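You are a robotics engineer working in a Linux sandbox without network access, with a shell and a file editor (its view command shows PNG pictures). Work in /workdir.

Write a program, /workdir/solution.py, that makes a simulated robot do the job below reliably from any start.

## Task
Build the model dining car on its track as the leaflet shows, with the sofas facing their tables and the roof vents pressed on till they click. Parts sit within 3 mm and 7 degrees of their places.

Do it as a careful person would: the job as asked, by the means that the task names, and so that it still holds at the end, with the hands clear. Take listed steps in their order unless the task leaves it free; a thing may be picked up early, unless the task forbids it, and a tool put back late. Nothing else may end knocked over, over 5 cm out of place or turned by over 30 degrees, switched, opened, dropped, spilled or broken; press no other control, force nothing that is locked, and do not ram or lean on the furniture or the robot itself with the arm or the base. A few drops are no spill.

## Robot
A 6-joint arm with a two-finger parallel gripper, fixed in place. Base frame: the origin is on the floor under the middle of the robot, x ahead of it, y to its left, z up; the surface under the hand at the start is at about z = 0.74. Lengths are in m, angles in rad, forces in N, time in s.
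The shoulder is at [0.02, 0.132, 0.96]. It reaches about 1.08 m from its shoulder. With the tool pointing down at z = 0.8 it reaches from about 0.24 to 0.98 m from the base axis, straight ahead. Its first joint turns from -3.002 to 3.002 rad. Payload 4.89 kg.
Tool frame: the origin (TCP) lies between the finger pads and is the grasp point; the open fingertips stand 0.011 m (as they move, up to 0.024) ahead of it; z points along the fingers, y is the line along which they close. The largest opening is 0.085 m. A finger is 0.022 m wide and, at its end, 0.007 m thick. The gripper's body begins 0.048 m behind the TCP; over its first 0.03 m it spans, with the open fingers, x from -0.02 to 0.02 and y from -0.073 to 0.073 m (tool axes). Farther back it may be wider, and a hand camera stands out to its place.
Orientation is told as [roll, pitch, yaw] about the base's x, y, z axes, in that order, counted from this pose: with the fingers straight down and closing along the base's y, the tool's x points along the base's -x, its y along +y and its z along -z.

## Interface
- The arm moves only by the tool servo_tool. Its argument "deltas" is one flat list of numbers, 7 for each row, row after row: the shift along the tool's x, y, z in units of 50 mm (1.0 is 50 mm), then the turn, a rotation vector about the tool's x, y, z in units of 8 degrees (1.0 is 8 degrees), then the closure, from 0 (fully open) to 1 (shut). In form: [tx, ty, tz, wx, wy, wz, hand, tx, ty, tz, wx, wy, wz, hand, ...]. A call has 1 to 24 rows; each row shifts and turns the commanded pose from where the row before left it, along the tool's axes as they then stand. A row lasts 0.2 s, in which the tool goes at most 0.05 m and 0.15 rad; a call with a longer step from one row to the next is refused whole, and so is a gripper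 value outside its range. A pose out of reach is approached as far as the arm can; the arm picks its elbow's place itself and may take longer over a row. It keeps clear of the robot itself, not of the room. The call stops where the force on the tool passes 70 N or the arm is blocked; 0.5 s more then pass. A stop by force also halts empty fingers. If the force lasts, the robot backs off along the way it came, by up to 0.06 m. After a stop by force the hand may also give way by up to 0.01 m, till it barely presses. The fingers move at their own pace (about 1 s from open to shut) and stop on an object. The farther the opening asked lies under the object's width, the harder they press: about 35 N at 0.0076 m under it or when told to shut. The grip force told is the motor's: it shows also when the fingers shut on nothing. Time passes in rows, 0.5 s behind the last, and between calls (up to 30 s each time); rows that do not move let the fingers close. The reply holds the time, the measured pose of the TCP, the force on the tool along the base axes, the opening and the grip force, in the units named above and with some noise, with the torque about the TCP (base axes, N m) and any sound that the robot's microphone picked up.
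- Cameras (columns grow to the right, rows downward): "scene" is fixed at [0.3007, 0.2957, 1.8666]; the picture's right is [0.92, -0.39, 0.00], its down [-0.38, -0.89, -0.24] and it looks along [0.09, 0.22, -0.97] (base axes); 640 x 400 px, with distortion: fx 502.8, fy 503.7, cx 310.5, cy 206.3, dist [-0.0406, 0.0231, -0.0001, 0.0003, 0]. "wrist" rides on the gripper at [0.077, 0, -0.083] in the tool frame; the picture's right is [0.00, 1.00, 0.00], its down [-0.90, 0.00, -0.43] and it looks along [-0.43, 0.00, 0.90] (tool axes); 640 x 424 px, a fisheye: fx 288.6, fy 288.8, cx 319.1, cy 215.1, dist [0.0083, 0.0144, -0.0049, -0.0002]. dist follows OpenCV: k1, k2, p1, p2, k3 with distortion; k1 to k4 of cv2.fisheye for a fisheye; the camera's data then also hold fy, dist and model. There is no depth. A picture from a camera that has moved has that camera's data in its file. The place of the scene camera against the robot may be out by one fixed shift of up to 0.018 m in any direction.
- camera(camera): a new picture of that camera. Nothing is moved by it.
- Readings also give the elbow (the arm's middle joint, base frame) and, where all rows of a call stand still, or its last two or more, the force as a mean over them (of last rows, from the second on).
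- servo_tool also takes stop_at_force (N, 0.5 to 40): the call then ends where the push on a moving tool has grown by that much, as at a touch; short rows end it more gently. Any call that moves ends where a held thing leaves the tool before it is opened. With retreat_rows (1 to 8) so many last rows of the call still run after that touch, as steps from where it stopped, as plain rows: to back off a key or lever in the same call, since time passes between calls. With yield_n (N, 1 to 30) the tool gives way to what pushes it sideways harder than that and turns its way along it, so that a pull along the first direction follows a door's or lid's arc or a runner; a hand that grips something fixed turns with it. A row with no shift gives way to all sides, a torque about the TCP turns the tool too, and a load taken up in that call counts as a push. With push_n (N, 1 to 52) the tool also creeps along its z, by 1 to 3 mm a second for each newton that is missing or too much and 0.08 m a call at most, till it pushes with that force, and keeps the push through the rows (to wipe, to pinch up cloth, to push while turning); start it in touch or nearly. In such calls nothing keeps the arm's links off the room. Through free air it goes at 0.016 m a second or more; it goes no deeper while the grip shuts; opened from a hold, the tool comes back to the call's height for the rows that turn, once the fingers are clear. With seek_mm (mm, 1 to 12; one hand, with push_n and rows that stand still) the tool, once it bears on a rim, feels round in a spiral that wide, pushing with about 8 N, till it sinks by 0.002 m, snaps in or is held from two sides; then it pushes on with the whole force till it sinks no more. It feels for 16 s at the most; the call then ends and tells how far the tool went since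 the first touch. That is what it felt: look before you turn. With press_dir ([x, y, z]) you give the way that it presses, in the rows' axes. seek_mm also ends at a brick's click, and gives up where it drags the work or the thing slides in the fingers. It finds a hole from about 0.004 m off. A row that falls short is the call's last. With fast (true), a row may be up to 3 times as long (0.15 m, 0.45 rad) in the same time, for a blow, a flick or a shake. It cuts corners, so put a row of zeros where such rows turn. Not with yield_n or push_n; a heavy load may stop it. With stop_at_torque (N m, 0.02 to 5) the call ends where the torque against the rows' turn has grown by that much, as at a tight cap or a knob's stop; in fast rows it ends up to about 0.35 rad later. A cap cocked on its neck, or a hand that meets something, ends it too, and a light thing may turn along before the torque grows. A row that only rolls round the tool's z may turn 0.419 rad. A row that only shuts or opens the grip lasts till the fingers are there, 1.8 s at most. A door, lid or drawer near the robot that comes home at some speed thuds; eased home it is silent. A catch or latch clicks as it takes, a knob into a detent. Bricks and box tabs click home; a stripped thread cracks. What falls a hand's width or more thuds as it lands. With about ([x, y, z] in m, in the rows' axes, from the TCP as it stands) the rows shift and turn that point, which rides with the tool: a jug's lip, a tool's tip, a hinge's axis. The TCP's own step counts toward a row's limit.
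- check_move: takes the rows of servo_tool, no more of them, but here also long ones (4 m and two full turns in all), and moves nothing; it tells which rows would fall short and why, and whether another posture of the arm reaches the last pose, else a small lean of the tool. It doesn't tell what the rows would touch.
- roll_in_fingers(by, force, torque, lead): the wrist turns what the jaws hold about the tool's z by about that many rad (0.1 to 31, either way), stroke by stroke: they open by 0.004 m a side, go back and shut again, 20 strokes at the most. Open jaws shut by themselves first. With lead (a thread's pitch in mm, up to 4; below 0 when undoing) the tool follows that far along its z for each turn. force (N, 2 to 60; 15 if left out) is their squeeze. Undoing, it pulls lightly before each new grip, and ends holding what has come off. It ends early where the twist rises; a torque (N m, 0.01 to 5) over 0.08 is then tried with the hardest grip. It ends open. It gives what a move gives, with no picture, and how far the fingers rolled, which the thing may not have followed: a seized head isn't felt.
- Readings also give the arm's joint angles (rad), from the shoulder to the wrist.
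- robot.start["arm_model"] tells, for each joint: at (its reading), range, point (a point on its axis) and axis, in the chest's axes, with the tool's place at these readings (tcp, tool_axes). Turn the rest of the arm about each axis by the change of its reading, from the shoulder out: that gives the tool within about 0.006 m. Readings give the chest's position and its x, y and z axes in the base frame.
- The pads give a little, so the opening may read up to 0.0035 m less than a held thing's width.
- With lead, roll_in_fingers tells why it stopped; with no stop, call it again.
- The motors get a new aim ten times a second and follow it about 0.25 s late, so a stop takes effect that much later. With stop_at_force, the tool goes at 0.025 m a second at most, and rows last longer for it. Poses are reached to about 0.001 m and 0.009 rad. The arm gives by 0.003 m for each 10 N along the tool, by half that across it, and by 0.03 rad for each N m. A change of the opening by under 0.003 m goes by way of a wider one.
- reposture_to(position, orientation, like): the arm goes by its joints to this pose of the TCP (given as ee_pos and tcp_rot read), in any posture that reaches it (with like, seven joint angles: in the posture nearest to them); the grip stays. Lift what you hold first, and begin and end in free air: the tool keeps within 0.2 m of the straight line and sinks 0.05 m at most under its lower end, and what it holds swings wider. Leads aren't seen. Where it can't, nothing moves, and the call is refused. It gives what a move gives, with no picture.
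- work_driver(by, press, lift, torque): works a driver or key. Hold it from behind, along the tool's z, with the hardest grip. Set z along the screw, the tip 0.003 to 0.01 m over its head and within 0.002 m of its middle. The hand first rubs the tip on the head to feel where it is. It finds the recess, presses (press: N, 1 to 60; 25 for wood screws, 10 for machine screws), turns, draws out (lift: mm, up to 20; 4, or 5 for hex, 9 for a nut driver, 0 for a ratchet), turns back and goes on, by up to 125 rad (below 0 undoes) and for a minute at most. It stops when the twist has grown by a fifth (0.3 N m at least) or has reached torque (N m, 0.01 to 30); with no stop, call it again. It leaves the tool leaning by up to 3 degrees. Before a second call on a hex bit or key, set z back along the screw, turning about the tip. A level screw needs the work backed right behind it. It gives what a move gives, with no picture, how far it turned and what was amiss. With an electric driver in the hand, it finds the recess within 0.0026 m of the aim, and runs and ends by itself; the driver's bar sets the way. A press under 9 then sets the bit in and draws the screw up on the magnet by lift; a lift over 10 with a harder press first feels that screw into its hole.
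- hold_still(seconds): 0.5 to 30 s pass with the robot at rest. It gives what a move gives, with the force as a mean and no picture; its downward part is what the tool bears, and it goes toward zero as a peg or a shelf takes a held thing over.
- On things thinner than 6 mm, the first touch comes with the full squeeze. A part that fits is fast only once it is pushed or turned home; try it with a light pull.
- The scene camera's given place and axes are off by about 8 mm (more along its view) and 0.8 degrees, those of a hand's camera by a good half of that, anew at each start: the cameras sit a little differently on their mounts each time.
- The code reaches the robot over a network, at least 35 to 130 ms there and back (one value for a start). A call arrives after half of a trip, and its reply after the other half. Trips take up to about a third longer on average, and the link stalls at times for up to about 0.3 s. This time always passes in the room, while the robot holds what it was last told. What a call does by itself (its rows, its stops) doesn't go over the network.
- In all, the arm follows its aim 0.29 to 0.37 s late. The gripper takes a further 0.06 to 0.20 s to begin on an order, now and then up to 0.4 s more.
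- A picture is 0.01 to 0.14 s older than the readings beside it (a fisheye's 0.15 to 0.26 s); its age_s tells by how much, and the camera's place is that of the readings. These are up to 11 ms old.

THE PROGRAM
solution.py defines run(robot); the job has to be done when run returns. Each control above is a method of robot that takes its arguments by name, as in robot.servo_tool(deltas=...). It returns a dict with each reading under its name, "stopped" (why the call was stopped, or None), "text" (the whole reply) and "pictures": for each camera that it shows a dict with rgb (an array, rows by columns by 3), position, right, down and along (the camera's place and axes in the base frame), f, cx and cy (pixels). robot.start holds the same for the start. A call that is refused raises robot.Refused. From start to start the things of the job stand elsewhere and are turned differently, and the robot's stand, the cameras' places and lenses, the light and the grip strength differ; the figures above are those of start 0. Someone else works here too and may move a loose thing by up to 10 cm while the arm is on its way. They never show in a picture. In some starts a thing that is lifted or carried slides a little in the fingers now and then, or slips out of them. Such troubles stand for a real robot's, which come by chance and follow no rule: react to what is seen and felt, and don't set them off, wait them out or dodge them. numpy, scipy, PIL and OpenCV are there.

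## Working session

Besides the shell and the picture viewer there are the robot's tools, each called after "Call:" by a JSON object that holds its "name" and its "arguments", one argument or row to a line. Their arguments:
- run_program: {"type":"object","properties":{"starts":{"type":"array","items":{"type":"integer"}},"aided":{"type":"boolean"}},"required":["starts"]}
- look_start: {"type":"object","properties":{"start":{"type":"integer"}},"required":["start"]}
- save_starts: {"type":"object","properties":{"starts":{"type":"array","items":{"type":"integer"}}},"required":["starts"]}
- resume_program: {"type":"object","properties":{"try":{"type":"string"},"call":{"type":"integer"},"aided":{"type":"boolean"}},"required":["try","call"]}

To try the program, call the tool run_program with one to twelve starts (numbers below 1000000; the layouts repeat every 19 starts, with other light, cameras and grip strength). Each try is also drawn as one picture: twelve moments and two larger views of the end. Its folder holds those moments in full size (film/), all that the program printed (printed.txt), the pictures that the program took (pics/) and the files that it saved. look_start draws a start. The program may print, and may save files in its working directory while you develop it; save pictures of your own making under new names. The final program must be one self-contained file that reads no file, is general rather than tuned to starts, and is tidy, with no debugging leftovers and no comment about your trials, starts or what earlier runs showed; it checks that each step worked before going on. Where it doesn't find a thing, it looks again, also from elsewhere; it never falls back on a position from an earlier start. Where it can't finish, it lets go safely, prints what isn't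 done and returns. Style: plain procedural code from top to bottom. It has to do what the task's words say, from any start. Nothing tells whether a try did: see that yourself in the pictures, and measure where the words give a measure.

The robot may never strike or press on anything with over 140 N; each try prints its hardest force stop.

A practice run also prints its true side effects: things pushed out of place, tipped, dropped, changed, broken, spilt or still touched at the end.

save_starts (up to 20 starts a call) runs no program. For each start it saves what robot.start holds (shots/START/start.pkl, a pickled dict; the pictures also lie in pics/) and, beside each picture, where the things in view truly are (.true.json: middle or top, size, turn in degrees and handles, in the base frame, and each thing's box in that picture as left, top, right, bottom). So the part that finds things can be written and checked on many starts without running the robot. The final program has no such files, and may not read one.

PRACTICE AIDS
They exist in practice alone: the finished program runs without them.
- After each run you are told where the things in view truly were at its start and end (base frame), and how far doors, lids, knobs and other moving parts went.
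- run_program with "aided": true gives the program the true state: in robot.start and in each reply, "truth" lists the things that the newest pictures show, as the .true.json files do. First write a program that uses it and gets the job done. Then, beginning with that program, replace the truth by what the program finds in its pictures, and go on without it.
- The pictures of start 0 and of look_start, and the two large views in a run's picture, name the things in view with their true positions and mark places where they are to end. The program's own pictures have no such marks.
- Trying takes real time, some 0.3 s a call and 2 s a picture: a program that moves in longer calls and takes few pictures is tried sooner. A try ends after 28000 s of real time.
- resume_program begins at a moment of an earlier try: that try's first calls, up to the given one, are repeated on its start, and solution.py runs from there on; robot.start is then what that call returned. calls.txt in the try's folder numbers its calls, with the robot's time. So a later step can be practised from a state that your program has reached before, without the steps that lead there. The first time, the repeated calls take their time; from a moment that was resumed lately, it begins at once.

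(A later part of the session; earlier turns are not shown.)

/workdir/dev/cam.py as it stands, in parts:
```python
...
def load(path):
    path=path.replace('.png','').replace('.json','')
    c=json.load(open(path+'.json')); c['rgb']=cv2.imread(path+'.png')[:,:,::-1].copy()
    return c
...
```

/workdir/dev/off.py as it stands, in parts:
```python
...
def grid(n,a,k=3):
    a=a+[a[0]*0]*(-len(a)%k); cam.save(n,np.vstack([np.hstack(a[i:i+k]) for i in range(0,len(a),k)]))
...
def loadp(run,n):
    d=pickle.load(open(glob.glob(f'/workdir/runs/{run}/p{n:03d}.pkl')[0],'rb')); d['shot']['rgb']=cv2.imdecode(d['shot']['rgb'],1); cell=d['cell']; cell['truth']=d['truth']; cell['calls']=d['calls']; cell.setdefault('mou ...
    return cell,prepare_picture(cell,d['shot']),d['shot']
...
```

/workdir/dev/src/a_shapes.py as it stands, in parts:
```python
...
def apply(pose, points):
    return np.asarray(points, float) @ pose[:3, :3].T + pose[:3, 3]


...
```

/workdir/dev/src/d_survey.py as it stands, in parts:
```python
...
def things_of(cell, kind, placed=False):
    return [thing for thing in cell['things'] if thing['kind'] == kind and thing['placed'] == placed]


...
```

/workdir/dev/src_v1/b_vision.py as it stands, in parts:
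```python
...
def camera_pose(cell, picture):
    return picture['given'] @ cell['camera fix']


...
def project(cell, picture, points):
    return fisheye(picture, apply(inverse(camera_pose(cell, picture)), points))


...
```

Call:
{"name": "run_program", "arguments": {
  "starts": [15,12,7,18,3,9,5,11,2,4,6,8],
  "aided": true
}}

```text
start 15: the program ran to its end; ended at 1075 s after 465 calls; force stops 0; side effects: none; picture: runs/020_start15/film.png
truly, at the start (base frame, m): bogie middle [0.23, 0.574, 0.755], turned -25.0 degrees; bogie middle [0.89, 0.394, 0.755], turned -156.0 degrees; carriage floor middle [0.426, 0.398, 0.781], turned 120.0 degrees; model sofa middle [0.21, 0.728, 0.754], turned 111.0 degrees; model sofa middle [0.481, 0.946, 0.754], turned -75.0 degrees; model sofa middle [0.692, 0.236, 0.754], turned -55.0 degrees; model sofa middle [0.678, 0.085, 0.754], turned 174.0 degrees; model table middle [0.469, 0.725, 0.75], turned -152.0 degrees; model table middle [0.294, 0.635, 0.75], turned -112.0 degrees; model counter middle [0.331, 0.675, 0.759], turned 60.0 degrees; carriage end middle [0.572, 0.209, 0.765], turned -145.0 degrees; carriage end middle [0.744, 0.298, 0.765], turned -61.0 degrees; window wall middle [0.3, 0.81, 0.771], turned -37.0 degrees; window wall middle [0.33, 0.85, 0.771], turned -37.0 degrees; carriage roof middle [0.65, 0.558, 0.748], turned -45.0 degrees; roof vent middle [0.678, 0.365, 0.747], turned 92.0 degrees
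truly, at the end (base frame, m): carriage floor middle [0.506, 0.506, 0.824], turned -45.0 degrees; carriage end middle [0.408, 0.605, 0.818], turned 135.0 degrees; carriage end middle [0.604, 0.407, 0.818], turned -45.0 degrees; window wall middle [0.489, 0.489, 0.818], turned 135.0 degrees; carriage roof middle [0.506, 0.506, 0.85], turned -45.0 degrees; roof vent middle [0.409, 0.603, 0.866], turned -44.0 degrees; roof vent middle [0.603, 0.408, 0.866], turned -57.0 degrees; track plinth middle [0.506, 0.506, 0.756], turned -45.0 degrees; leaflet middle [0.693, 0.778, 0.873], turned -47.0 degrees
The dining car is built.

start 12: the program ran to its end; ended at 1084 s after 490 calls; force stops 0; side effects: none; picture: runs/020_start12/film.png
truly, at the start (base frame, m): bogie middle [0.179, 0.637, 0.755], turned -41.0 degrees; bogie middle [0.488, 0.336, 0.755], turned -126.0 degrees; carriage floor middle [0.354, 0.51, 0.781], turned -50.0 degrees; model sofa middle [0.288, 0.759, 0.754], turned 34.0 degrees; model sofa middle [0.19, 0.731, 0.754], turned -173.0 degrees; model sofa middle [0.333, 0.433, 0.754], turned 50.0 degrees; model sofa middle [0.701, 0.396, 0.754], turned 126.0 degrees; model table middle [0.184, 0.831, 0.75], turned -9.0 degrees; model table middle [0.499, 0.882, 0.75], turned 33.0 degrees; model counter middle [0.228, 0.504, 0.759], turned 76.0 degrees; carriage end middle [0.62, 0.396, 0.765], turned -26.0 degrees; carriage end middle [0.738, 0.226, 0.765], turned -165.0 degrees; window wall middle [0.286, 0.849, 0.771], turned -45.0 degrees; window wall middle [0.322, 0.884, 0.771], turned -45.0 degrees; carriage roof middle [0.601, 0.595, 0.748], turned 139.0 degrees; roof vent middle [0.601, 0.266, 0.747], turned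 31.0 degrees
truly, at the end (base frame, m): carriage floor middle [0.436, 0.576, 0.824], turned -44.0 degrees; carriage end middle [0.535, 0.478, 0.818], turned -44.0 degrees; carriage end middle [0.335, 0.673, 0.818], turned 135.0 degrees; window wall middle [0.42, 0.558, 0.818], turned 136.0 degrees; carriage roof middle [0.437, 0.575, 0.85], turned -44.0 degrees; roof vent middle [0.337, 0.672, 0.866], turned -37.0 degrees; roof vent middle [0.534, 0.479, 0.866], turned 124.0 degrees; track plinth middle [0.435, 0.576, 0.756], turned -45.0 degrees; slotted rack middle [0.304, 0.867, 0.75], turned -45.0 degrees; leaflet middle [0.735, 0.737, 0.873], turned -48.0 degrees
The dining car is built.

start 7: the program ran to its end; ended at 1059 s after 464 calls; force stops 0; side effects: none; picture: runs/020_start7/film.png
truly, at the start (base frame, m): bogie middle [0.154, 0.586, 0.755], turned -92.0 degrees; bogie middle [0.511, 0.247, 0.755], turned 162.0 degrees; carriage floor middle [0.35, 0.421, 0.781], turned -45.0 degrees; model sofa middle [0.246, 0.668, 0.754], turned -71.0 degrees; model sofa middle [0.029, 0.713, 0.754], turned -76.0 degrees; model sofa middle [0.382, 0.302, 0.754], turned 35.0 degrees; model sofa middle [0.63, 0.134, 0.754], turned -124.0 degrees; model table middle [0.399, 0.876, 0.75], turned -84.0 degrees; model table middle [0.305, 0.948, 0.75], turned -21.0 degrees; model counter middle [0.399, 0.664, 0.759], turned 161.0 degrees; carriage end middle [0.593, 0.333, 0.765], turned -93.0 degrees; carriage end middle [0.83, 0.435, 0.765], turned 95.0 degrees; window wall middle [0.251, 0.797, 0.771], turned -45.0 degrees; window wall middle [0.286, 0.832, 0.771], turned -45.0 degrees; carriage roof middle [0.596, 0.53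, 0.748], turned 129.0 degrees; roof vent middle [0.698, 0.279, 0.747], turned 37.0 degrees
truly, at the end (base frame, m): carriage floor middle [0.434, 0.506, 0.824], turned 135.0 degrees; carriage end middle [0.532, 0.407, 0.818], turned -45.0 degrees; carriage end middle [0.334, 0.604, 0.818], turned 134.0 degrees; window wall middle [0.416, 0.489, 0.818], turned 135.0 degrees; carriage roof middle [0.434, 0.506, 0.85], turned -45.0 degrees; roof vent middle [0.531, 0.409, 0.866], turned 165.0 degrees; roof vent middle [0.336, 0.603, 0.866], turned 91.0 degrees; track plinth middle [0.435, 0.506, 0.756], turned -45.0 degrees; slotted rack middle [0.268, 0.814, 0.75], turned -45.0 degrees; leaflet middle [0.72, 0.708, 0.873], turned -38.0 degrees
The dining car is built.

start 18: the program ran to its end; ended at 1565 s after 622 calls; force stops 0; side effects: none; picture: runs/020_start18/film.png
truly, at the start (base frame, m): bogie middle [0.215, 0.69, 0.755], turned 68.0 degrees; bogie middle [0.542, 0.301, 0.755], turned 79.0 degrees; carriage floor middle [0.356, 0.452, 0.781], turned 133.0 degrees; model sofa middle [0.139, 0.967, 0.754], turned -47.0 degrees; model sofa middle [0.077, 0.768, 0.754], turned 71.0 degrees; model sofa middle [0.488, 0.197, 0.754], turned 93.0 degrees; model sofa middle [0.396, 0.294, 0.754], turned -128.0 degrees; model table middle [0.125, 0.817, 0.75], turned -96.0 degrees; model table middle [0.145, 0.652, 0.75], turned 150.0 degrees; model counter middle [0.121, 0.574, 0.759], turned -141.0 degrees; carriage end middle [0.624, 0.442, 0.765], turned -180.0 degrees; carriage end middle [0.68, 0.127, 0.765], turned -146.0 degrees; window wall middle [0.26, 0.829, 0.771], turned -44.0 degrees; window wall middle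 [0.295, 0.865, 0.771], turned -44.0 degrees; carriage roof middle [0.567, 0.622, 0.748], turned -46.0 degrees; roof vent middle [0.709, 0.416, 0.747], turned -105.0 degrees
truly, at the end (base frame, m): bogie middle [0.32, 0.62, 0.776], turned -45.0 degrees; carriage floor middle [0.4, 0.541, 0.824], turned -45.0 degrees; model sofa middle [0.331, 0.61, 0.807], turned 135.0 degrees; model sofa middle [0.367, 0.574, 0.807], turned -44.0 degrees; model sofa middle [0.47, 0.473, 0.807], turned -45.0 degrees; model sofa middle [0.433, 0.51, 0.807], turned 135.0 degrees; model table middle [0.349, 0.592, 0.803], turned 135.0 degrees; model table middle [0.451, 0.491, 0.803], turned 135.0 degrees; model counter middle [0.4, 0.542, 0.812], turned 135.0 degrees; carriage end middle [0.499, 0.444, 0.818], turned -45.0 degrees; carriage end middle [0.301, 0.64, 0.818], turned 137.0 degrees; window wall middle [0.417, 0.559, 0.818], turned -45.0 degrees; window wall middle [0.278, 0.832, 0.762], turned -45.0 degrees; carriage roof middle [0.567, 0.622, 0.748], turned -46.0 degrees; roof vent middle [0.709, 0.416, 0.747], turned -105.0 degrees; roof vent middle [0.567, 0.376, 0.747], turned -38.0 degrees
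The sofa: it slipped out of the fingers.
The sofa: it could not be taken.
The wall: it slipped out of the fingers.
The wall: there is no way to grip it.
The wall: there is no way to grip it.
The wall: there is no way to grip it.
The wall: there is no way to grip it.
The wall: there is no way to grip it.
The wall: there is no way to grip it.
The wall: there is no way to grip it.
The wall: there is no way to grip it.
The wall: there is no way to grip it.
Not finished: the wall could not be put in its place. Not in place: wall, roof, vent, vent

start 3: the program ran to its end; ended at 1386 s after 541 calls; force stops 0; side effects: none; picture: runs/020_start3/film.png
truly, at the start (base frame, m): bogie middle [0.603, 0.471, 0.755], turned 18.0 degrees; bogie middle [0.523, -0.096, 0.755], turned -34.0 degrees; carriage floor middle [0.555, 0.14, 0.781], turned -96.0 degrees; model sofa middle [0.494, 0.484, 0.754], turned -31.0 degrees; model sofa middle [0.658, 0.629, 0.754], turned -92.0 degrees; model sofa middle [0.537, -0.304, 0.754], turned 85.0 degrees; model sofa middle [0.495, -0.23, 0.754], turned -104.0 degrees; model table middle [0.704, 0.411, 0.75], turned -143.0 degrees; model table middle [0.505, 0.614, 0.75], turned 87.0 degrees; model counter middle [0.576, 0.622, 0.759], turned -84.0 degrees; carriage end middle [0.554, -0.2, 0.765], turned -17.0 degrees; carriage end middle [0.711, -0.142, 0.765], turned 7.0 degrees; window wall middle [0.788, 0.433, 0.771], turned -90.0 degrees; window wall middle [0.838, 0.433, 0.771], turned -90.0 degrees; carriage roof middle [0.759, 0.091, 0.748], turned -89.0 degrees; roof vent middle [0.666, -0.243, 0.747], turned 128.0 degrees
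truly, at the end (base frame, m): carriage floor middle [0.666, 0.15, 0.824], turned -90.0 degrees; model sofa middle [0.666, 0.195, 0.807], turned -90.0 degrees; model sofa middle [0.666, 0.247, 0.807], turned 90.0 degrees; model sofa middle [0.666, 0.051, 0.807], turned -90.0 degrees; model sofa middle [0.666, 0.104, 0.807], turned 90.0 degrees; model table middle [0.666, 0.078, 0.803], turned -90.0 degrees; model table middle [0.666, 0.222, 0.803], turned -90.0 degrees; model counter middle [0.666, 0.15, 0.812], turned -90.0 degrees; carriage end middle [0.666, 0.289, 0.818], turned 90.0 degrees; carriage end middle [0.666, 0.01, 0.818], turned -90.0 degrees; window wall middle [0.69, 0.151, 0.818], turned -90.0 degrees; window wall middle [0.643, 0.151, 0.818], turned -90.0 degrees; carriage roof middle [0.751, 0.091, 0.748], turned -89.0 degrees; roof vent middle [0.666, -0.243, 0.747], turned 128.0 degrees; roof vent middle [0.792, -0.125, 0.747], turned -77.0 degrees; leaflet middle [0.937, 0.056, 0.873], turned -92.0 degrees
The roof: there is no way to grip it.
The roof: it slipped out of the fingers.
The roof: there is no way to grip it.
The roof: there is no way to grip it.
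The roof: there is no way to grip it.
The roof: there is no way to grip it.
The roof: there is no way to grip it.
The roof: there is no way to grip it.
The roof: there is no way to grip it.
The roof: there is no way to grip it.
Not finished: the roof could not be put in its place. Not in place: roof, vent, vent

start 9: the program ran to its end; ended at 971 s after 423 calls; force stops 0; side effects: none; picture: runs/020_start9/film.png
truly, at the start (base frame, m): bogie middle [0.131, 0.547, 0.755], turned -155.0 degrees; bogie middle [0.628, 0.101, 0.755], turned 68.0 degrees; carriage floor middle [0.326, 0.291, 0.781], turned -43.0 degrees; model sofa middle [0.172, 0.485, 0.754], turned 77.0 degrees; model sofa middle [0.094, 0.747, 0.754], turned 50.0 degrees; model sofa middle [0.747, 0.28, 0.754], turned -4.0 degrees; model sofa middle [0.369, 0.363, 0.754], turned -88.0 degrees; model table middle [0.022, 0.63, 0.75], turned -80.0 degrees; model table middle [0.299, 0.446, 0.75], turned 102.0 degrees; model counter middle [0.356, 0.839, 0.759], turned 58.0 degrees; carriage end middle [0.841, 0.404, 0.765], turned -138.0 degrees; carriage end middle [0.717, 0.218, 0.765], turned -167.0 degrees; window wall middle [0.265, 0.727, 0.771], turned -43.0 degrees; window wall middle [0.299, 0.764, 0.771], turned -43.0 degrees; carriage roof middle [0.558, 0.466, 0.748], turned -43.0 degrees; roof vent middle [0.502, 0.113, 0.747], turned 104.0 degrees
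truly, at the end (base frame, m): carriage floor middle [0.435, 0.435, 0.824], turned 135.0 degrees; carriage end middle [0.337, 0.533, 0.818], turned 136.0 degrees; carriage end middle [0.535, 0.337, 0.818], turned -44.0 degrees; window wall middle [0.42, 0.418, 0.818], turned -45.0 degrees; carriage roof middle [0.436, 0.435, 0.85], turned 135.0 degrees; roof vent middle [0.533, 0.338, 0.866], turned -122.0 degrees; roof vent middle [0.338, 0.532, 0.866], turned -28.0 degrees; track plinth middle [0.435, 0.435, 0.756], turned -45.0 degrees; slotted rack middle [0.282, 0.746, 0.75], turned -43.0 degrees; leaflet middle [0.581, 0.696, 0.873], turned -43.0 degrees
The dining car is built.

start 5: the program ran to its end; ended at 1018 s after 443 calls; force stops 0; side effects: none; picture: runs/020_start5/film.png
truly, at the start (base frame, m): bogie middle [0.203, 0.705, 0.755], turned 166.0 degrees; bogie middle [0.664, 0.283, 0.755], turned 64.0 degrees; carriage floor middle [0.311, 0.449, 0.781], turned 148.0 degrees; model sofa middle [0.065, 0.73, 0.754], turned 52.0 degrees; model sofa middle [0.008, 0.707, 0.754], turned -94.0 degrees; model sofa middle [0.589, 0.359, 0.754], turned -92.0 degrees; model sofa middle [0.772, 0.19, 0.754], turned -174.0 degrees; model table middle [0.398, 0.87, 0.75], turned -32.0 degrees; model table middle [0.121, 0.749, 0.75], turned 53.0 degrees; model counter middle [0.168, 0.646, 0.759], turned 52.0 degrees; carriage end middle [0.695, 0.385, 0.765], turned -76.0 degrees; carriage end middle [0.527, 0.209, 0.765], turned 84.0 degrees; window wall middle [0.234, 0.834, 0.771], turned -49.0 degrees; window wall middle [0.272, 0.867, 0.771], turned -49.0 degrees; carriage roof middle [0.518, 0.585, 0.748], turned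 -44.0 degrees; roof vent middle [0.589, 0.621, 0.747], turned -35.0 degrees
truly, at the end (base frame, m): carriage floor middle [0.4, 0.541, 0.824], turned -45.0 degrees; carriage end middle [0.499, 0.443, 0.818], turned -45.0 degrees; carriage end middle [0.301, 0.639, 0.818], turned 134.0 degrees; window wall middle [0.384, 0.524, 0.818], turned -45.0 degrees; carriage roof middle [0.4, 0.54, 0.85], turned 135.0 degrees; roof vent middle [0.302, 0.638, 0.866], turned -110.0 degrees; roof vent middle [0.497, 0.444, 0.866], turned 105.0 degrees; track plinth middle [0.4, 0.541, 0.756], turned -45.0 degrees; slotted rack middle [0.253, 0.851, 0.75], turned -49.0 degrees; leaflet middle [0.655, 0.769, 0.873], turned -42.0 degrees
The end: it could not be taken.
The dining car is built.

start 11: the program ran to its end; ended at 1083 s after 462 calls; force stops 0; side effects: none; picture: runs/020_start11/film.png
truly, at the start (base frame, m): bogie middle [-0.013, 0.617, 0.755], turned 167.0 degrees; bogie middle [0.429, 0.19, 0.755], turned -57.0 degrees; carriage floor middle [0.252, 0.407, 0.781], turned -48.0 degrees; model sofa middle [0.106, 0.671, 0.754], turned 94.0 degrees; model sofa middle [0.186, 0.628, 0.754], turned 116.0 degrees; model sofa middle [0.706, 0.232, 0.754], turned -93.0 degrees; model sofa middle [0.621, 0.079, 0.754], turned 73.0 degrees; model table middle [0.385, 0.792, 0.75], turned 159.0 degrees; model table middle [0.115, 0.578, 0.75], turned 49.0 degrees; model counter middle [0.145, 0.405, 0.759], turned -101.0 degrees; carriage end middle [0.631, 0.259, 0.765], turned 62.0 degrees; carriage end middle [0.522, 0.14, 0.765], turned -31.0 degrees; window wall middle [0.198, 0.734, 0.771], turned -48.0 degrees; window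 wall middle [0.235, 0.767, 0.771], turned -48.0 degrees; carriage roof middle [0.517, 0.463, 0.748], turned -51.0 degrees; roof vent middle [0.472, 0.089, 0.747], turned -162.0 degrees
truly, at the end (base frame, m): carriage floor middle [0.364, 0.435, 0.824], turned -45.0 degrees; carriage end middle [0.463, 0.337, 0.818], turned -45.0 degrees; carriage end middle [0.265, 0.533, 0.818], turned 135.0 degrees; window wall middle [0.348, 0.418, 0.818], turned 135.0 degrees; carriage roof middle [0.365, 0.436, 0.85], turned 135.0 degrees; roof vent middle [0.462, 0.339, 0.866], turned -24.0 degrees; roof vent middle [0.267, 0.532, 0.866], turned -39.0 degrees; track plinth middle [0.364, 0.435, 0.756], turned -45.0 degrees; slotted rack middle [0.217, 0.75, 0.75], turned -48.0 degrees; leaflet middle [0.631, 0.617, 0.873], turned -41.0 degrees
The sofa: it could not be taken.
The dining car is built.

start 2: the program ran to its end; ended at 1255 s after 438 calls; force stops 0; side effects: none; picture: runs/020_start2/film.png
truly, at the start (base frame, m): bogie middle [0.165, 0.49, 0.755], turned -39.0 degrees; bogie middle [0.614, 0.292, 0.755], turned 72.0 degrees; carriage floor middle [0.324, 0.359, 0.781], turned -45.0 degrees; model sofa middle [0.269, 0.597, 0.754], turned -166.0 degrees; model sofa middle [0.124, 0.817, 0.754], turned -69.0 degrees; model sofa middle [0.672, -0.03, 0.754], turned -12.0 degrees; model sofa middle [0.602, 0.145, 0.754], turned 23.0 degrees; model table middle [0.484, 0.705, 0.75], turned -96.0 degrees; model table middle [0.074, 0.574, 0.75], turned -9.0 degrees; model counter middle [0.181, 0.566, 0.759], turned -176.0 degrees; carriage end middle [0.672, 0.225, 0.765], turned 52.0 degrees; carriage end middle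 [0.49, 0.163, 0.765], turned 73.0 degrees; window wall middle [0.277, 0.721, 0.771], turned -43.0 degrees; window wall middle [0.311, 0.758, 0.771], turned -43.0 degrees; carriage roof middle [0.525, 0.527, 0.748], turned -33.0 degrees; roof vent middle [0.643, 0.377, 0.747], turned 78.0 degrees
truly, at the end (base frame, m): bogie middle [0.356, 0.515, 0.776], turned 135.0 degrees; carriage floor middle [0.435, 0.435, 0.824], turned -45.0 degrees; model sofa middle [0.269, 0.597, 0.754], turned -166.0 degrees; model sofa middle [0.124, 0.817, 0.754], turned -69.0 degrees; model sofa middle [0.672, -0.03, 0.754], turned -12.0 degrees; model sofa middle [0.602, 0.145, 0.754], turned 23.0 degrees; model table middle [0.411, 0.289, 0.75], turned -45.0 degrees; model table middle [0.384, 0.487, 0.803], turned -45.0 degrees; model counter middle [0.436, 0.436, 0.812], turned -45.0 degrees; carriage end middle [0.49, 0.163, 0.765], turned 73.0 degrees; window wall middle [0.277, 0.721, 0.771], turned -43.0 degrees; window wall middle [0.311, 0.758, 0.771], turned -43.0 degrees; carriage roof middle [0.525, 0.527, 0.748], turned -33.0 degrees; roof vent middle [0.643, 0.377, 0.747], turned 78.0 degrees; roof vent middle [0.689, 0.36, 0.747], turned 88.0 degrees; track plinth middle [0.435, 0.435, 0.756], turned -45.0 degrees
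The table: it slipped out of the fingers.
The table: it could not be taken.
The table: it would not go in.
The table: it sits askew in the fingers.
The table: it could not be taken.
The table: it could not be taken.
The table: it could not be taken.
The table: it could not be taken.
The table: it could not be taken.
The table: it could not be taken.
Not finished: the table could not be put in its place. Not in place: table, sofa, sofa, sofa, sofa, end, end, wall, wall, roof, vent, vent

start 4: the program ran to its end; ended at 1110 s after 474 calls; force stops 0; side effects: none; picture: runs/020_start4/film.png
truly, at the start (base frame, m): bogie middle [0.144, 0.542, 0.755], turned -69.0 degrees; bogie middle [0.592, 0.321, 0.755], turned 78.0 degrees; carriage floor middle [0.299, 0.504, 0.781], turned -44.0 degrees; model sofa middle [0.245, 0.713, 0.754], turned 80.0 degrees; model sofa middle [0.071, 0.779, 0.754], turned -179.0 degrees; model sofa middle [0.864, 0.358, 0.754], turned 123.0 degrees; model sofa middle [0.775, 0.151, 0.754], turned 14.0 degrees; model table middle [0.104, 0.703, 0.75], turned -83.0 degrees; model table middle [0.253, 0.436, 0.75], turned 49.0 degrees; model counter middle [0.187, 0.679, 0.759], turned -160.0 degrees; carriage end middle [0.755, 0.374, 0.765], turned 91.0 degrees; carriage end middle [0.624, 0.166, 0.765], turned 79.0 degrees; window wall middle [0.289, 0.803, 0.771], turned -42.0 degrees; window wall middle [0.322, 0.84, 0.771], turned -42.0 degrees; carriage roof middle [0.57, 0.552, 0.748], turned -31.0 degrees; roof vent middle [0.441, 0.25, 0.747], turned -61.0 degrees
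truly, at the end (base frame, m): carriage floor middle [0.435, 0.504, 0.824], turned 135.0 degrees; carriage end middle [0.337, 0.603, 0.818], turned 134.0 degrees; carriage end middle [0.533, 0.405, 0.818], turned -45.0 degrees; window wall middle [0.418, 0.487, 0.818], turned 135.0 degrees; carriage roof middle [0.435, 0.503, 0.85], turned 135.0 degrees; roof vent middle [0.338, 0.602, 0.866], turned -164.0 degrees; roof vent middle [0.532, 0.407, 0.866], turned -151.0 degrees; track plinth middle [0.435, 0.506, 0.756], turned -45.0 degrees; leaflet middle [0.668, 0.754, 0.873], turned -42.0 degrees
The bogie: it could not be taken.
The roof: it slipped out of the fingers.
The vent: it slipped out of the fingers.
The dining car is built.

start 6: the program ran to its end; ended at 1069 s after 482 calls; force stops 0; side effects: none; picture: runs/020_start6/film.png
truly, at the start (base frame, m): bogie middle [0.139, 0.509, 0.755], turned -67.0 degrees; bogie middle [0.397, 0.172, 0.755], turned 51.0 degrees; carriage floor middle [0.289, 0.36, 0.781], turned -44.0 degrees; model sofa middle [0.236, 0.615, 0.754], turned -96.0 degrees; model sofa middle [0.171, 0.627, 0.754], turned -43.0 degrees; model sofa middle [0.508, 0.138, 0.754], turned -85.0 degrees; model sofa middle [0.682, 0.208, 0.754], turned -141.0 degrees; model table middle [0.171, 0.37, 0.75], turned -155.0 degrees; model table middle [-0.029, 0.576, 0.75], turned 128.0 degrees; model counter middle [0.143, 0.694, 0.759], turned -16.0 degrees; carriage end middle [0.598, 0.266, 0.765], turned -68.0 degrees; carriage end middle [0.622, 0.095, 0.765], turned 165.0 degrees; window wall middle [0.216, 0.757, 0.771], turned -44.0 degrees; window wall middle [0.251, 0.793, 0.771], turned -44.0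 degrees; carriage roof middle [0.477, 0.504, 0.748], turned -38.0 degrees; roof vent middle [0.522, 0.225, 0.747], turned 61.0 degrees
truly, at the end (base frame, m): carriage floor middle [0.365, 0.434, 0.824], turned 135.0 degrees; carriage end middle [0.464, 0.336, 0.818], turned -44.0 degrees; carriage end middle [0.266, 0.532, 0.818], turned 136.0 degrees; window wall middle [0.349, 0.417, 0.818], turned -45.0 degrees; carriage roof middle [0.365, 0.434, 0.85], turned 135.0 degrees; roof vent middle [0.462, 0.337, 0.866], turned 172.0 degrees; roof vent middle [0.267, 0.531, 0.866], turned 163.0 degrees; track plinth middle [0.364, 0.435, 0.756], turned -45.0 degrees; slotted rack middle [0.234, 0.775, 0.75], turned -44.0 degrees; leaflet middle [0.656, 0.631, 0.873], turned -40.0 degrees
The floor: it slipped out of the fingers.
The dining car is built.

start 8: the program ran to its end; ended at 970 s after 406 calls; force stops 0; side effects: none; picture: runs/020_start8/film.png
truly, at the start (base frame, m): bogie middle [0.334, 0.638, 0.755], turned 154.0 degrees; bogie middle [0.664, 0.175, 0.755], turned 60.0 degrees; carriage floor middle [0.442, 0.37, 0.781], turned -48.0 degrees; model sofa middle [0.153, 0.8, 0.754], turned 116.0 degrees; model sofa middle [0.288, 0.763, 0.754], turned -143.0 degrees; model sofa middle [0.916, 0.35, 0.754], turned -16.0 degrees; model sofa middle [0.753, 0.33, 0.754], turned 64.0 degrees; model table middle [0.204, 0.623, 0.75], turned 168.0 degrees; model table middle [0.165, 0.584, 0.75], turned 53.0 degrees; model counter middle [0.281, 0.483, 0.759], turned -122.0 degrees; carriage end middle [0.79, 0.205, 0.765], turned -106.0 degrees; carriage end middle [0.837, 0.385, 0.765], turned 169.0 degrees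; window wall middle [0.363, 0.802, 0.771], turned -42.0 degrees; window wall middle [0.396, 0.839, 0.771], turned -42.0 degrees; carriage roof middle [0.656, 0.535, 0.748], turned -46.0 degrees; roof vent middle [0.718, 0.125, 0.747], turned 105.0 degrees
truly, at the end (base frame, m): carriage floor middle [0.542, 0.471, 0.824], turned 135.0 degrees; carriage end middle [0.442, 0.569, 0.818], turned 135.0 degrees; carriage end middle [0.641, 0.373, 0.818], turned -45.0 degrees; window wall middle [0.524, 0.455, 0.818], turned 135.0 degrees; carriage roof middle [0.541, 0.471, 0.85], turned 135.0 degrees; roof vent middle [0.444, 0.568, 0.866], turned 57.0 degrees; roof vent middle [0.639, 0.374, 0.866], turned -31.0 degrees; track plinth middle [0.541, 0.47, 0.756], turned -45.0 degrees; slotted rack middle [0.379, 0.821, 0.75], turned -42.0 degrees; leaflet middle [0.763, 0.691, 0.873], turned -47.0 degrees
The dining car is built.
```

```bash
cd /workdir/runs; cat > /workdir/dev/brief.sh <<'E'
#!/bin/bash
# brief.sh RUN FROMSTEP [n]: the log without the fine print
sed -n "/step $2 /,\$p" /workdir/runs/$1/log.txt | grep -v "^\[[0-9 s]*\]     \|^    \|\] car p\|\] p[0-9]* .*s$\|force on the tool changed" | sed 's/np.float64//; s/array//g; s/; the commanded.*//' | cut -c1-190 | head -${3:-40}
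E
chmod +x /workdir/dev/brief.sh; /workdir/dev/brief.sh 020_start18 13 14; echo; /workdir/dev/brief.sh 020_start3 14 24; echo; /workdir/dev/brief.sh 020_start2 5 64 | grep -v "hover\|lower ->"
```

```text
[443 985s] ===== step 13 wall (0, -23.55, 53, 0) real 1346
[452 1008s] found wall [294.71 865.02 746.34 135.53] tilt 0 TRUE d [ 0.3 -0.  -0.1] yaw -44.0 tilt 0
[452 1008s] grip of 20 0.1s ('fit', [-224.0, -0.0], 0, 4, 15, ([ 0.  ,  0.  , 55.19]), 'cost 1.2', 'stretch 791')
[460 1023s] pick p092 gap 3.4 F [0.03 0.2  0.38] [ 0.09  0.   -0.14  0.   -2.    0.  ] TRUE d [ 0.  -0.3 -0.1] yaw -45.0 tilt 0
[461 1026s] STOPPED stopped in row 9: the held thing left the tool
[461 1026s] MISHAP wall it slipped out of the fingers (next t19) tool [320.99 771.33 854.1  -44.78] line ['insert', 'insert', 'travel', 'g', 'follow', 'note_reading', 'note_reading']
[478 1068s] LOCATE p095-098 48s [321.05 771.42 799.04 -44.78] -> (([294.92, 849.96, 756.74, -45.4 ]), 'tilt 83', (1.555628036311147), 'TRUE d [ 0.6 -0.7  2.2] yaw -45.0 tilt 90')
[478 1068s] found wall [294.92 849.96 756.74 -45.4 ] tilt 83 TRUE d [ 0.6 -0.7  2.2] yaw -45.0 tilt 90
[478 1068s] grip of 0 0.0s None
[478 1068s] grip of 0 0.0s None
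[478 1068s] MISHAP wall there is no way to grip it (next t20) tool [305.29 819.23 974.4  -22.21] line []
[496 1131s] LOCATE p101-104 44s [294.92 849.96 756.74 -45.4 ] -> (([295.02, 849.88, 756.37, -45.41]), 'tilt 83', (1.5307905075272332), 'TRUE d [ 0.5 -0.6  2.7] yaw -45.0 tilt 90')
[496 1131s] found wall [295.02 849.88 756.37 -45.41] tilt 83 TRUE d [ 0.5 -0.6  2.7] yaw -45.0 tilt 90
[496 1131s] grip of 0 0.0s None

[435 974s] ===== step 14 roof (0, 0, 103, 0) real 1404
[439 982s] found roof [759.42  90.14 740.36  91.45] tilt 0 TRUE d [-0.4  0.9  0.3] yaw -89.0 tilt 0
[439 982s] grip of 20 3.1s None
[439 982s] grip of 73 10.1s None
[439 982s] MISHAP roof there is no way to grip it (next t17) tool [ 762.17   90.    949.2  -173.53] line []
[449 1019s] LOCATE p082-085 51s [759.42  90.14 740.36  91.45] -> (([759.11,  90.06, 741.81,  91.41]), 'tilt 6', (1.6893439941441848), 'TRUE d [-0.9  0.9 -1.2] yaw -89.0 tilt 0')
[449 1019s] found roof [759.11  90.06 741.81  91.41] tilt 6 TRUE d [-0.9  0.9 -1.2] yaw -89.0 tilt 0
[449 1019s] grip of 20 0.2s ('fit', [-89.0, -0.0], 0, 58, 69, ([ 0.  ,  0.  , 21.24]), 'cost 1.5', 'stretch 625')
[458 1054s] pick p086 gap 54.9 F [ 0.19 -0.04  5.48] [ 0.09  0.    3.23  0.   -1.55  0.  ] TRUE d [-0.7  0.9 -1.2] yaw -89.0 tilt 2
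[459 1055s] STOPPED stopped in row 3: the held thing left the tool
[459 1055s] MISHAP roof it slipped out of the fingers (next t18) tool [760.67  90.4  784.3   91.31] line ['insert', 'insert', 'travel', 'g', 'follow', 'note_reading', 'note_reading']
[469 1081s] LOCATE p087-090 36s [757.86  90.39 759.98  91.32] -> (([751.55,  90.18, 741.29,  91.35]), 'tilt 6', (1.7806192632499256), 'TRUE d [-1.4  0.8 -0.6] yaw -89.0 tilt 0')
[469 1081s] found roof [751.55  90.18 741.29  91.35] tilt 6 TRUE d [-1.4  0.8 -0.6] yaw -89.0 tilt 0
[469 1081s] grip of 20 0.0s None
[469 1081s] grip of 76 0.0s None
[469 1081s] MISHAP roof there is no way to grip it (next t19) tool [764.87  55.8  991.7  -64.72] line []
[479 1120s] LOCATE p091-094 43s [751.55  90.18 741.29  91.35] -> (([751.56,  90.24, 741.65, -88.66]), 'tilt 6', (1.781605856462139), 'TRUE d [-1.4  0.7 -1. ] yaw -89.0 tilt 0')
[479 1120s] found roof [751.56  90.24 741.65 -88.66] tilt 6 TRUE d [-1.4  0.7 -1. ] yaw -89.0 tilt 0
[479 1120s] grip of 20 1.2s None
[479 1120s] grip of 75 1.2s None
[479 1120s] MISHAP roof there is no way to grip it (next t20) tool [764.37  54.3  990.6  -64.61] line []
[490 1161s] LOCATE p095-098 45s [751.56  90.24 741.65 -88.66] -> (([751.45,  90.01, 741.96,  91.33]), 'tilt 6', (1.7174131037507352), 'TRUE d [-1.2  1.  -1.3] yaw -89.0 tilt 0')
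[490 1161s] found roof [751.45  90.01 741.96  91.33] tilt 6 TRUE d [-1.2  1.  -1.3] yaw -89.0 tilt 0
[490 1161s] grip of 20 1.3s None

[144 356s] ===== step 5 table (-72, 0, 53, 0) real 513
[147 362s] p042 [ 364.  365. 1046. -135.] 3.9s +table(368,586,45|1.50)
[149 368s] found table [367.56 586.31 740.27  45.35] tilt 0 TRUE d [ 2.4 -0.3  5.1] yaw 48.0 tilt 134
[149 368s] grip of 24 1.1s None
[149 368s] grip of 2780 58.3s ('SHIFT', [45.0, -15.0], 0, 36, 43, ([ 5.46,  0.  , 36.99]), 'cost 10.3', 'stretch 623')
[155 408s] pick p044 gap 33.9 F [ 0.29 -0.12  0.04] [ 0.39  0.   -0.05  0.    2.5   0.  ] TRUE d [0.6 0.  5.1] yaw 48.0 tilt 135
[159 425s] set down [237.15 464.46 740.18  44.92] tilt 0 track [-159.94 -119.49   -0.09]
[176 475s] LOCATE p045-051 68s [237.15 464.46 740.18  44.92] -> None
[178 485s] p052 [ 365.  365. 1045. -135.] 1.2s +table(230,455,55|1.32)
[180 490s] found table [227.86 453.66 740.27  45.02] tilt 0 TRUE d [ 3.1  4.3 -0.9] yaw 45.0 tilt 180
[180 490s] grip of 24 0.0s ('fit', [45.0, 0.0], 0, 36, 47, ([ 0.  ,  0.  , 29.92]), 'cost 0.1', 'stretch 369')
[183 495s] MISHAP table it could not be taken (next t09) tool [ 228.83  454.02  791.9  -134.79] line ['g', 'pick_up']
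[193 518s] LOCATE p055-058 35s [227.86 453.66 740.27  45.02] -> (([227.48, 453.75, 740.27,  45.  ]), 'tilt 0', (1.0605387437142864), 'TRUE d [ 3.5  4.3 -0.9] yaw 45.0 tilt 180')
[193 518s] found table [227.48 453.75 740.27  45.  ] tilt 0 TRUE d [ 3.5  4.3 -0.9] yaw 45.0 tilt 180
[193 518s] grip of 24 0.1s ('fit', [45.0, 0.0], 0, 36, 47, ([ 0.  ,  0.  , 29.92]), 'cost 0.2', 'stretch 368')
[199 539s] pick p059 gap 34.4 F [0.16 0.11 0.15] [-0.11  0.    0.32  0.    3.    0.  ] TRUE d [2.8 3.5 0.1] yaw 45.0 tilt 180
[202 546s] in hand p060 [ 0.55  0.04  0.01 -0.04  0.61  0.21] gap 34.4  TRUE d [-4.59 -0.11  0.1 ] tilt 180
[207 554s] in hand p061 [ 0.21  0.05  0.   -0.06  0.32  0.31] gap 34.4  TRUE d [-5.46  0.05  0.09] tilt 180
[212 562s] in hand p062 [ 0.02  0.02 -0.   -0.05  0.14  0.31] gap 34.4  TRUE d [-5.21  0.16  0.98] tilt 180
[217 570s] in hand p063 [-0.03  0.04 -0.   -0.06  0.09  0.32] gap 34.4  TRUE d [-5.33  0.59  0.51] tilt 180
[222 578s] in hand p064 [ 0.04  0.01 -0.   -0.04  0.18  0.27] gap 34.4  TRUE d [-4.78  0.19  0.31] tilt 180
[227 587s] in hand p065 [ 0.03  0.01 -0.   -0.05  0.15  0.32] gap 34.4  TRUE d [-4.64  0.31  0.14] tilt 180
[232 595s] in hand p066 [-0.02  0.   -0.   -0.05  0.12  0.28] gap 34.4  TRUE d [-5.1   0.8   0.85] tilt 180
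[237 603s] in hand p067 [-0.   -0.   -0.   -0.04  0.12  0.29] gap 34.4  TRUE d [-4.97  0.36  1.06] tilt 180
[241 612s] MISHAP table it would not go in (next t10) tool [486.23 384.22 841.4  -44.9 ] line ['insert', 'insert']
[245 626s] set down [407.07 294.99 740.47 134.97] tilt 0 track [  80.04 -118.93    0.2 ]
[255 650s] LOCATE p068-071 40s [407.07 294.99 740.47 134.97] -> (([407.51, 295.28, 740.27, 133.69]), 'tilt 0', (1.1369407716039677), 'TRUE d [-4.5  2.7 -0.9] yaw 134.0 tilt 180')
[255 650s] found table [407.51 295.28 740.27 133.69] tilt 0 TRUE d [-4.5  2.7 -0.9] yaw 134.0 tilt 180
[255 650s] grip of 24 0.1s ('fit', [-46.0, 0.0], 0, 36, 47, ([ 0.  ,  0.  , 29.92]), 'cost 1.2', 'stretch 340')
[262 676s] pick p072 gap 34.1 F [0.14 0.07 0.34] [0.14 0.   0.12 0.   3.   0.  ] TRUE d [-4.2  4.3  0.1] yaw 134.0 tilt 180
[265 687s] MISHAP table it sits askew in the fingers (next t11) tool [486.33 384.62 841.1  -44.95] line ['insert', 'insert', 'g', 'measure_in_hand']
[269 701s] set down [406.21 294.66 739.97 134.93] tilt 0 track [  79.67 -119.77   -0.3 ]
[301 799s] LOCATE p074-086 119s [406.21 294.66 739.97 134.93] -> (([406.47, 297.28, 742.22, 134.96]), 'tilt 8', (1.0067519853516629), 'TRUE d [ 3.8 -7.1 -2.8] yaw -45.0 tilt 180')
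[301 799s] found table [406.47 297.28 742.22 134.96] tilt 8 TRUE d [ 3.8 -7.1 -2.8] yaw -45.0 tilt 180
[301 799s] grip of 24 0.1s ('fit', [-45.0, -7.0], 0, 36, 47, ([ 0.  ,  0.  , 29.92]), 'cost 1.1', 'stretch 336')
[305 823s] MISHAP table it could not be taken (next t12) tool [409.83 291.82 794.9  134.91] line ['g', 'pick_up']
[315 848s] LOCATE p088-091 36s [406.47 297.28 742.22 -45.04] -> (([404.15, 295.77, 742.77, -45.01]), 'tilt 10', (0.9940924366656316), 'TRUE d [ 5.6 -5.5 -3.3] yaw -45.0 tilt 180')
[315 848s] found table [404.15 295.77 742.77 -45.01] tilt 10 TRUE d [ 5.6 -5.5 -3.3] yaw -45.0 tilt 180
[315 848s] grip of 24 0.1s ('fit', [-45.0, -10.0], 0, 36, 47, ([ 0.  ,  0.  , 29.92]), 'cost 1.1', 'stretch 344')
[319 870s] MISHAP table it could not be taken (next t13) tool [410.23 289.52 793.6  135.31] line ['g', 'pick_up']
[329 895s] LOCATE p093-096 38s [404.15 295.77 742.77 -45.01] -> (([404.21, 295.58, 742.94, -44.9 ]), 'tilt 10', (0.990575580904163), 'TRUE d [ 5.6 -5.3 -3.4] yaw -45.0 tilt 180')
[329 895s] found table [404.21 295.58 742.94 -44.9 ] tilt 10 TRUE d [ 5.6 -5.3 -3.4] yaw -45.0 tilt 180
[329 895s] grip of 24 0.1s ('fit', [-45.0, -10.0], 0, 36, 47, ([ 0.  ,  0.  , 29.92]), 'cost 1.1', 'stretch 344')
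[333 916s] MISHAP table it could not be taken (next t14) tool [409.93 289.52 793.7  135.19] line ['g', 'pick_up']
[343 941s] LOCATE p098-101 36s [404.21 295.58 742.94 -44.9 ] -> (([404.07, 295.65, 742.87, -44.96]), 'tilt 9', (0.981387633811508), 'TRUE d [ 5.7 -5.4 -3.4] yaw -45.0 tilt 180')
[343 941s] found table [404.07 295.65 742.87 -44.96] tilt 9 TRUE d [ 5.7 -5.4 -3.4] yaw -45.0 tilt 180
[343 941s] grip of 24 0.1s ('fit', [-45.0, -9.0], 0, 36, 47, ([ 0.  ,  0.  , 29.92]), 'cost 1.1', 'stretch 344')
[347 961s] MISHAP table it could not be taken (next t15) tool [410.03 288.82 794.2  135.08] line ['g', 'pick_up']
```

```bash
cd /workdir/dev; /workdir/dev/brief.sh 020_start2 4 20 | grep -v "hover\|lower ->"; cat > t8.py <<'E'
exec(open('/workdir/dev/off.py').read())
def crop(run,n,centre,half,size=400):
    cell,pic,_=loadp(run,n); u=project(cell,pic,np.array([centre],float))[0]; d=np.linalg.norm(camera_pose(cell,pic)[:3,3]-centre); z=size/2/(half*288/d)
    M=np.array([[z,0,size/2-z*u[0]],[0,z,size/2-z*u[1]]])
    return cv2.warpAffine((255*(pic['image']/255.)**.7).astype(np.uint8),M,(size,size),flags=cv2.INTER_CUBIC)
if __name__=='__main__':
    ims=[crop('020_start2',n,(369,586,755),50) for n in (39,40,41,43)]+[crop('020_start2',n,(231,458,750),40) for n in (46,47,48,53)]
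    ims+=[crop('020_start18',n,(278,832,762),170) for n in (95,96,97,98)]
    grid('/tmp/a.png',ims,4)
E
python t8.py
```

```text
[95 230s] ===== step 4 table (72, 0, 53, 0) real 363
[98 237s] found table [484.28 705.96 740.27  83.87] tilt 0 TRUE d [-0.3 -1.  -0.9] yaw -96.0 tilt 0
[98 237s] grip of 24 0.1s ('fit', [84.0, 0.0], 0, 36, 47, ([ 0.  ,  0.  , 29.92]), 'cost 0.6', 'stretch 715')
[107 253s] pick p030 gap 35.6 F [0.22 0.11 0.29] [-0.32  0.    0.42  0.    0.    0.  ] TRUE d [ 0.3 -1.2  0.1] yaw -96.0 tilt 0
[108 259s] STOPPED stopped in row 24: the held thing left the tool
[108 259s] MISHAP table it slipped out of the fingers (next t06) tool [407.13 539.12 836.2  165.1 ] line ['insert', 'insert', 'travel', 'g', 'follow', 'note_reading', 'note_reading']
[125 314s] LOCATE p031-037 72s [407.68 539.13 805.87 165.1 ] -> None
[127 320s] found table [ 74.13 574.96 740.27 170.91] tilt 0 TRUE d [-0.1 -1.  -0.9] yaw -9.0 tilt 0
[127 320s] grip of 24 0.1s ('fit', [-9.0, 0.0], 0, 36, 47, ([ 0.  ,  0.  , 29.92]), 'cost 1.5', 'stretch 462')
[133 334s] pick p039 gap 35.6 F [-0.04  0.01  0.14] [ 0.06  0.    0.32  0.   -2.    0.  ] TRUE d [-0.3 -0.2  0.1] yaw -9.0 tilt 0
[136 341s] in hand p040 [-0.03 -0.08  0.   -0.01  0.2   0.1 ] gap 35.6  TRUE d [-0.55 -0.11  0.21] tilt 0
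[144 356s] CHECK p041 table True vs seat [ 0.24 -0.42  0.04] TRUE d [-0.4 -0.5 -0.9] yaw -45.0 tilt 0
[144 356s] ===== step 5 table (-72, 0, 53, 0) real 513
[147 362s] p042 [ 364.  365. 1046. -135.] 3.9s +table(368,586,45|1.50)
[149 368s] found table [367.56 586.31 740.27  45.35] tilt 0 TRUE d [ 2.4 -0.3  5.1] yaw 48.0 tilt 134
[149 368s] grip of 24 1.1s None
[149 368s] grip of 2780 58.3s ('SHIFT', [45.0, -15.0], 0, 36, 43, ([ 5.46,  0.  , 36.99]), 'cost 10.3', 'stretch 623')
[155 408s] pick p044 gap 33.9 F [ 0.29 -0.12  0.04] [ 0.39  0.   -0.05  0.    2.5   0.  ] TRUE d [0.6 0.  5.1] yaw 48.0 tilt 135
```

View /tmp/a.png

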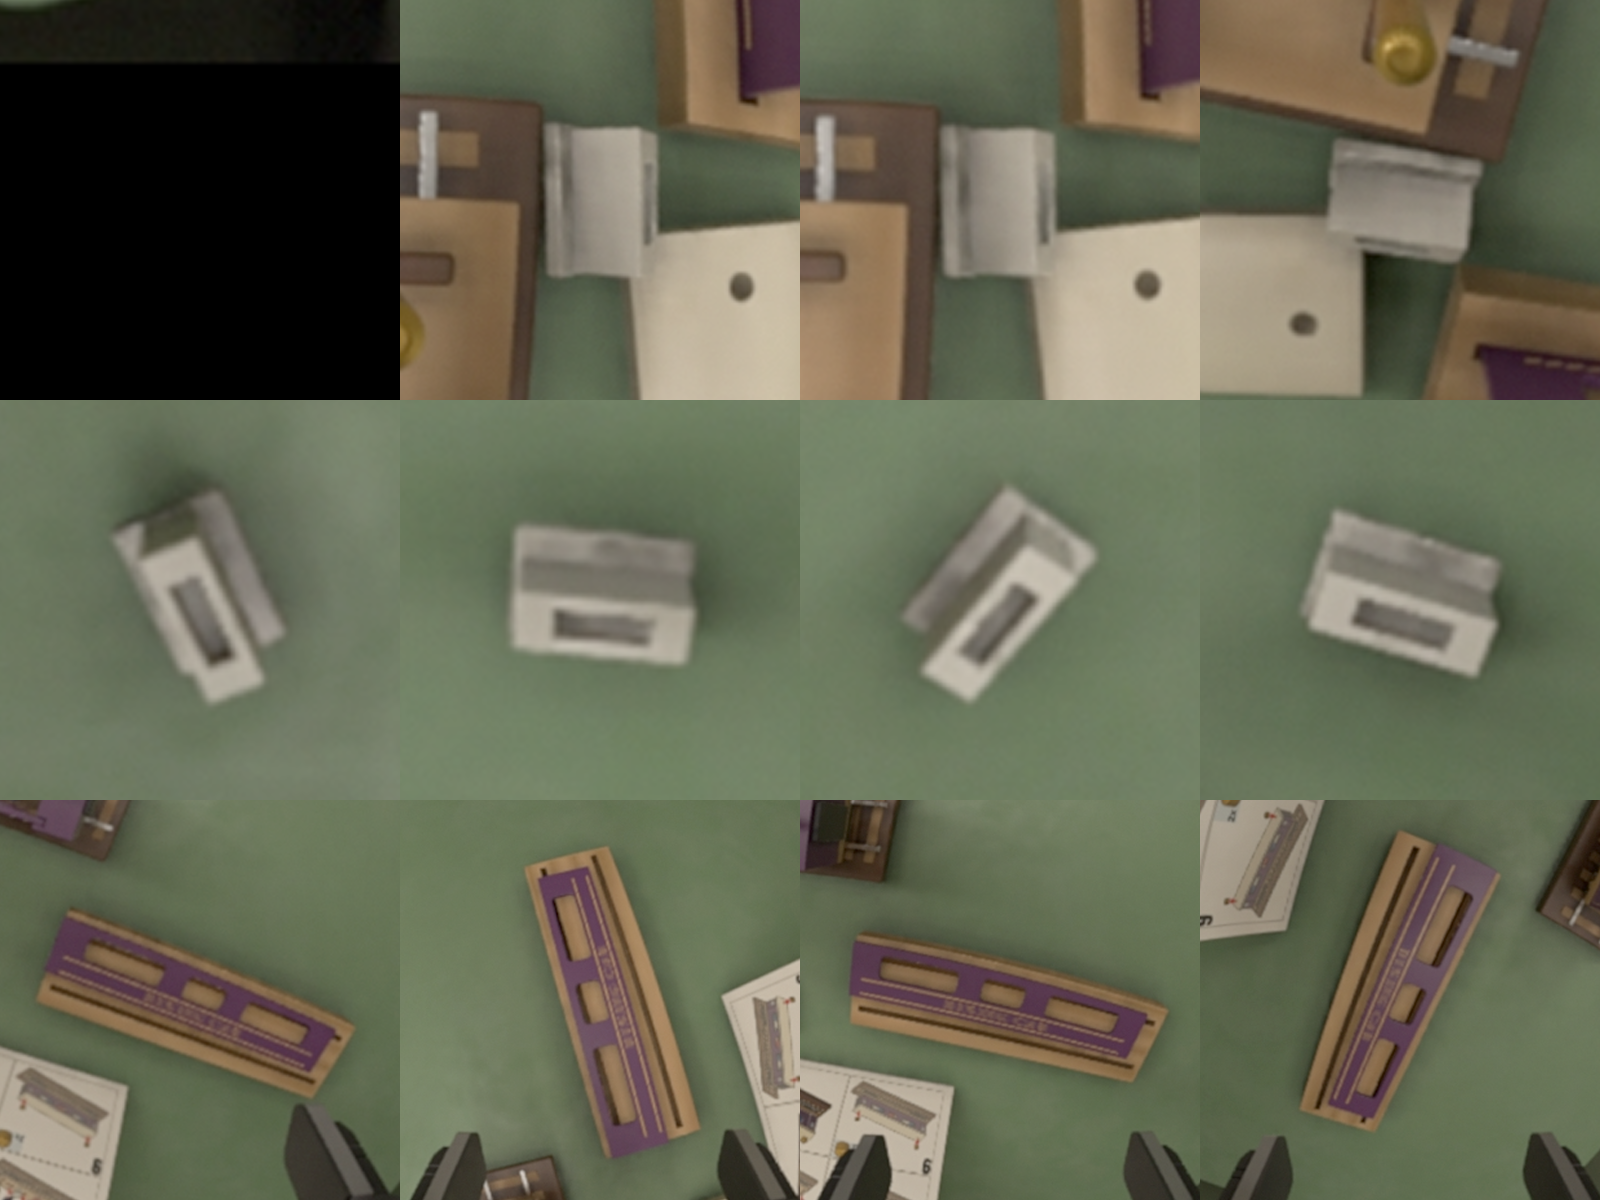

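```bash
cd /workdir/dev; cat > t9.py <<'E'
exec(open('/workdir/dev/t8.py').read().split("if __name__")[0])
import re
run='020_start9'; log=open(f'/workdir/runs/{run}/log.txt').read()
c=pickle.load(open(f'/workdir/runs/{run}/s16.pkl','rb')); tr=c['cell']['track']['pose']; N=c['n']
rack=things_of(c['cell'],'empty_rack',True)[0]['pose']
s14=pickle.load(open(f'/workdir/runs/{run}/s14.pkl','rb'))['n']; s12=pickle.load(open(f'/workdir/runs/{run}/s12.pkl','rb'))['n']
ims=[crop(run,s14+1,apply(tr,(0,25,80)),130,520),crop(run,s14+2,apply(tr,(0,25,80)),130,520),crop(run,N+1,apply(tr,(60,-25,80)),130,520),crop(run,s14,apply(tr,(0,25,80)),130,520),crop(run,s12+4,apply(rack,(0,25,30)),100,520),crop(run,s12+3,apply(rack,(0,0,30)),150,520)]
grid('/tmp/a.png',ims,3)
E
python t9.py; grep -h "MISHAP.*slipped" -B3 /workdir/runs/0{19,20}_*/log.txt | grep "pick p\|STOPPED\|MISHAP" | cut -c1-110 | awk '{printf "%s ", $0; if ($0 ~ /MISHAP/) print ""}' | sed 's/gap.*STOPPED stopped in//; s/: the held.*MISHAP//; s/it slipped out of the fingers (next t..)//' | cut -c1-120
```

```text
[98 223s] pick p025  row 13 counter  tool [366.92 550.95 831.   -63.57] line inse 
[166 403s] pick p039  row 12 table  tool [ 326.02  582.25  829.4  -100.59] line i 
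[243 509s] pick p050  row 9 sofa  tool [116.87 878.43 826.4  134.79] line g 
[69 172s] pick p022  row 9 floor  tool [376.36 394.59 818.7  134.91] line insert 
[278 614s] pick p058  row 9 end  tool [589.15 217.51 845.8   86.44] line insert 
[266 557s] pick p052  row 8 sofa  tool [ 646.23  238.2   828.1  -148.03] line in 
[231 485s] pick p048  row 18 sofa  tool [ 229.79  664.73  823.2  -170.09] line [' 
[460 1023s] pick p092  row 9 wall  tool [320.99 771.33 854.1  -44.78] line ['ins 
[107 253s] pick p030  row 24 table  tool [407.13 539.12 836.2  165.1 ] line ['ins 
[458 1054s] pick p086  row 3 roof  tool [760.67  90.4  784.3   91.31] line ['ins 
[379 871s] pick p080  row 10 roof  tool [507.63 528.16 878.8  142.01] line ['inse 
[421 984s] pick p089  row 12 vent  tool [ 403.13  379.16  825.4  -178.11] line [' 
[77 180s] pick p021  row 8 floor  tool [295.66 366.6  821.5  150.32] line ['inse 
```

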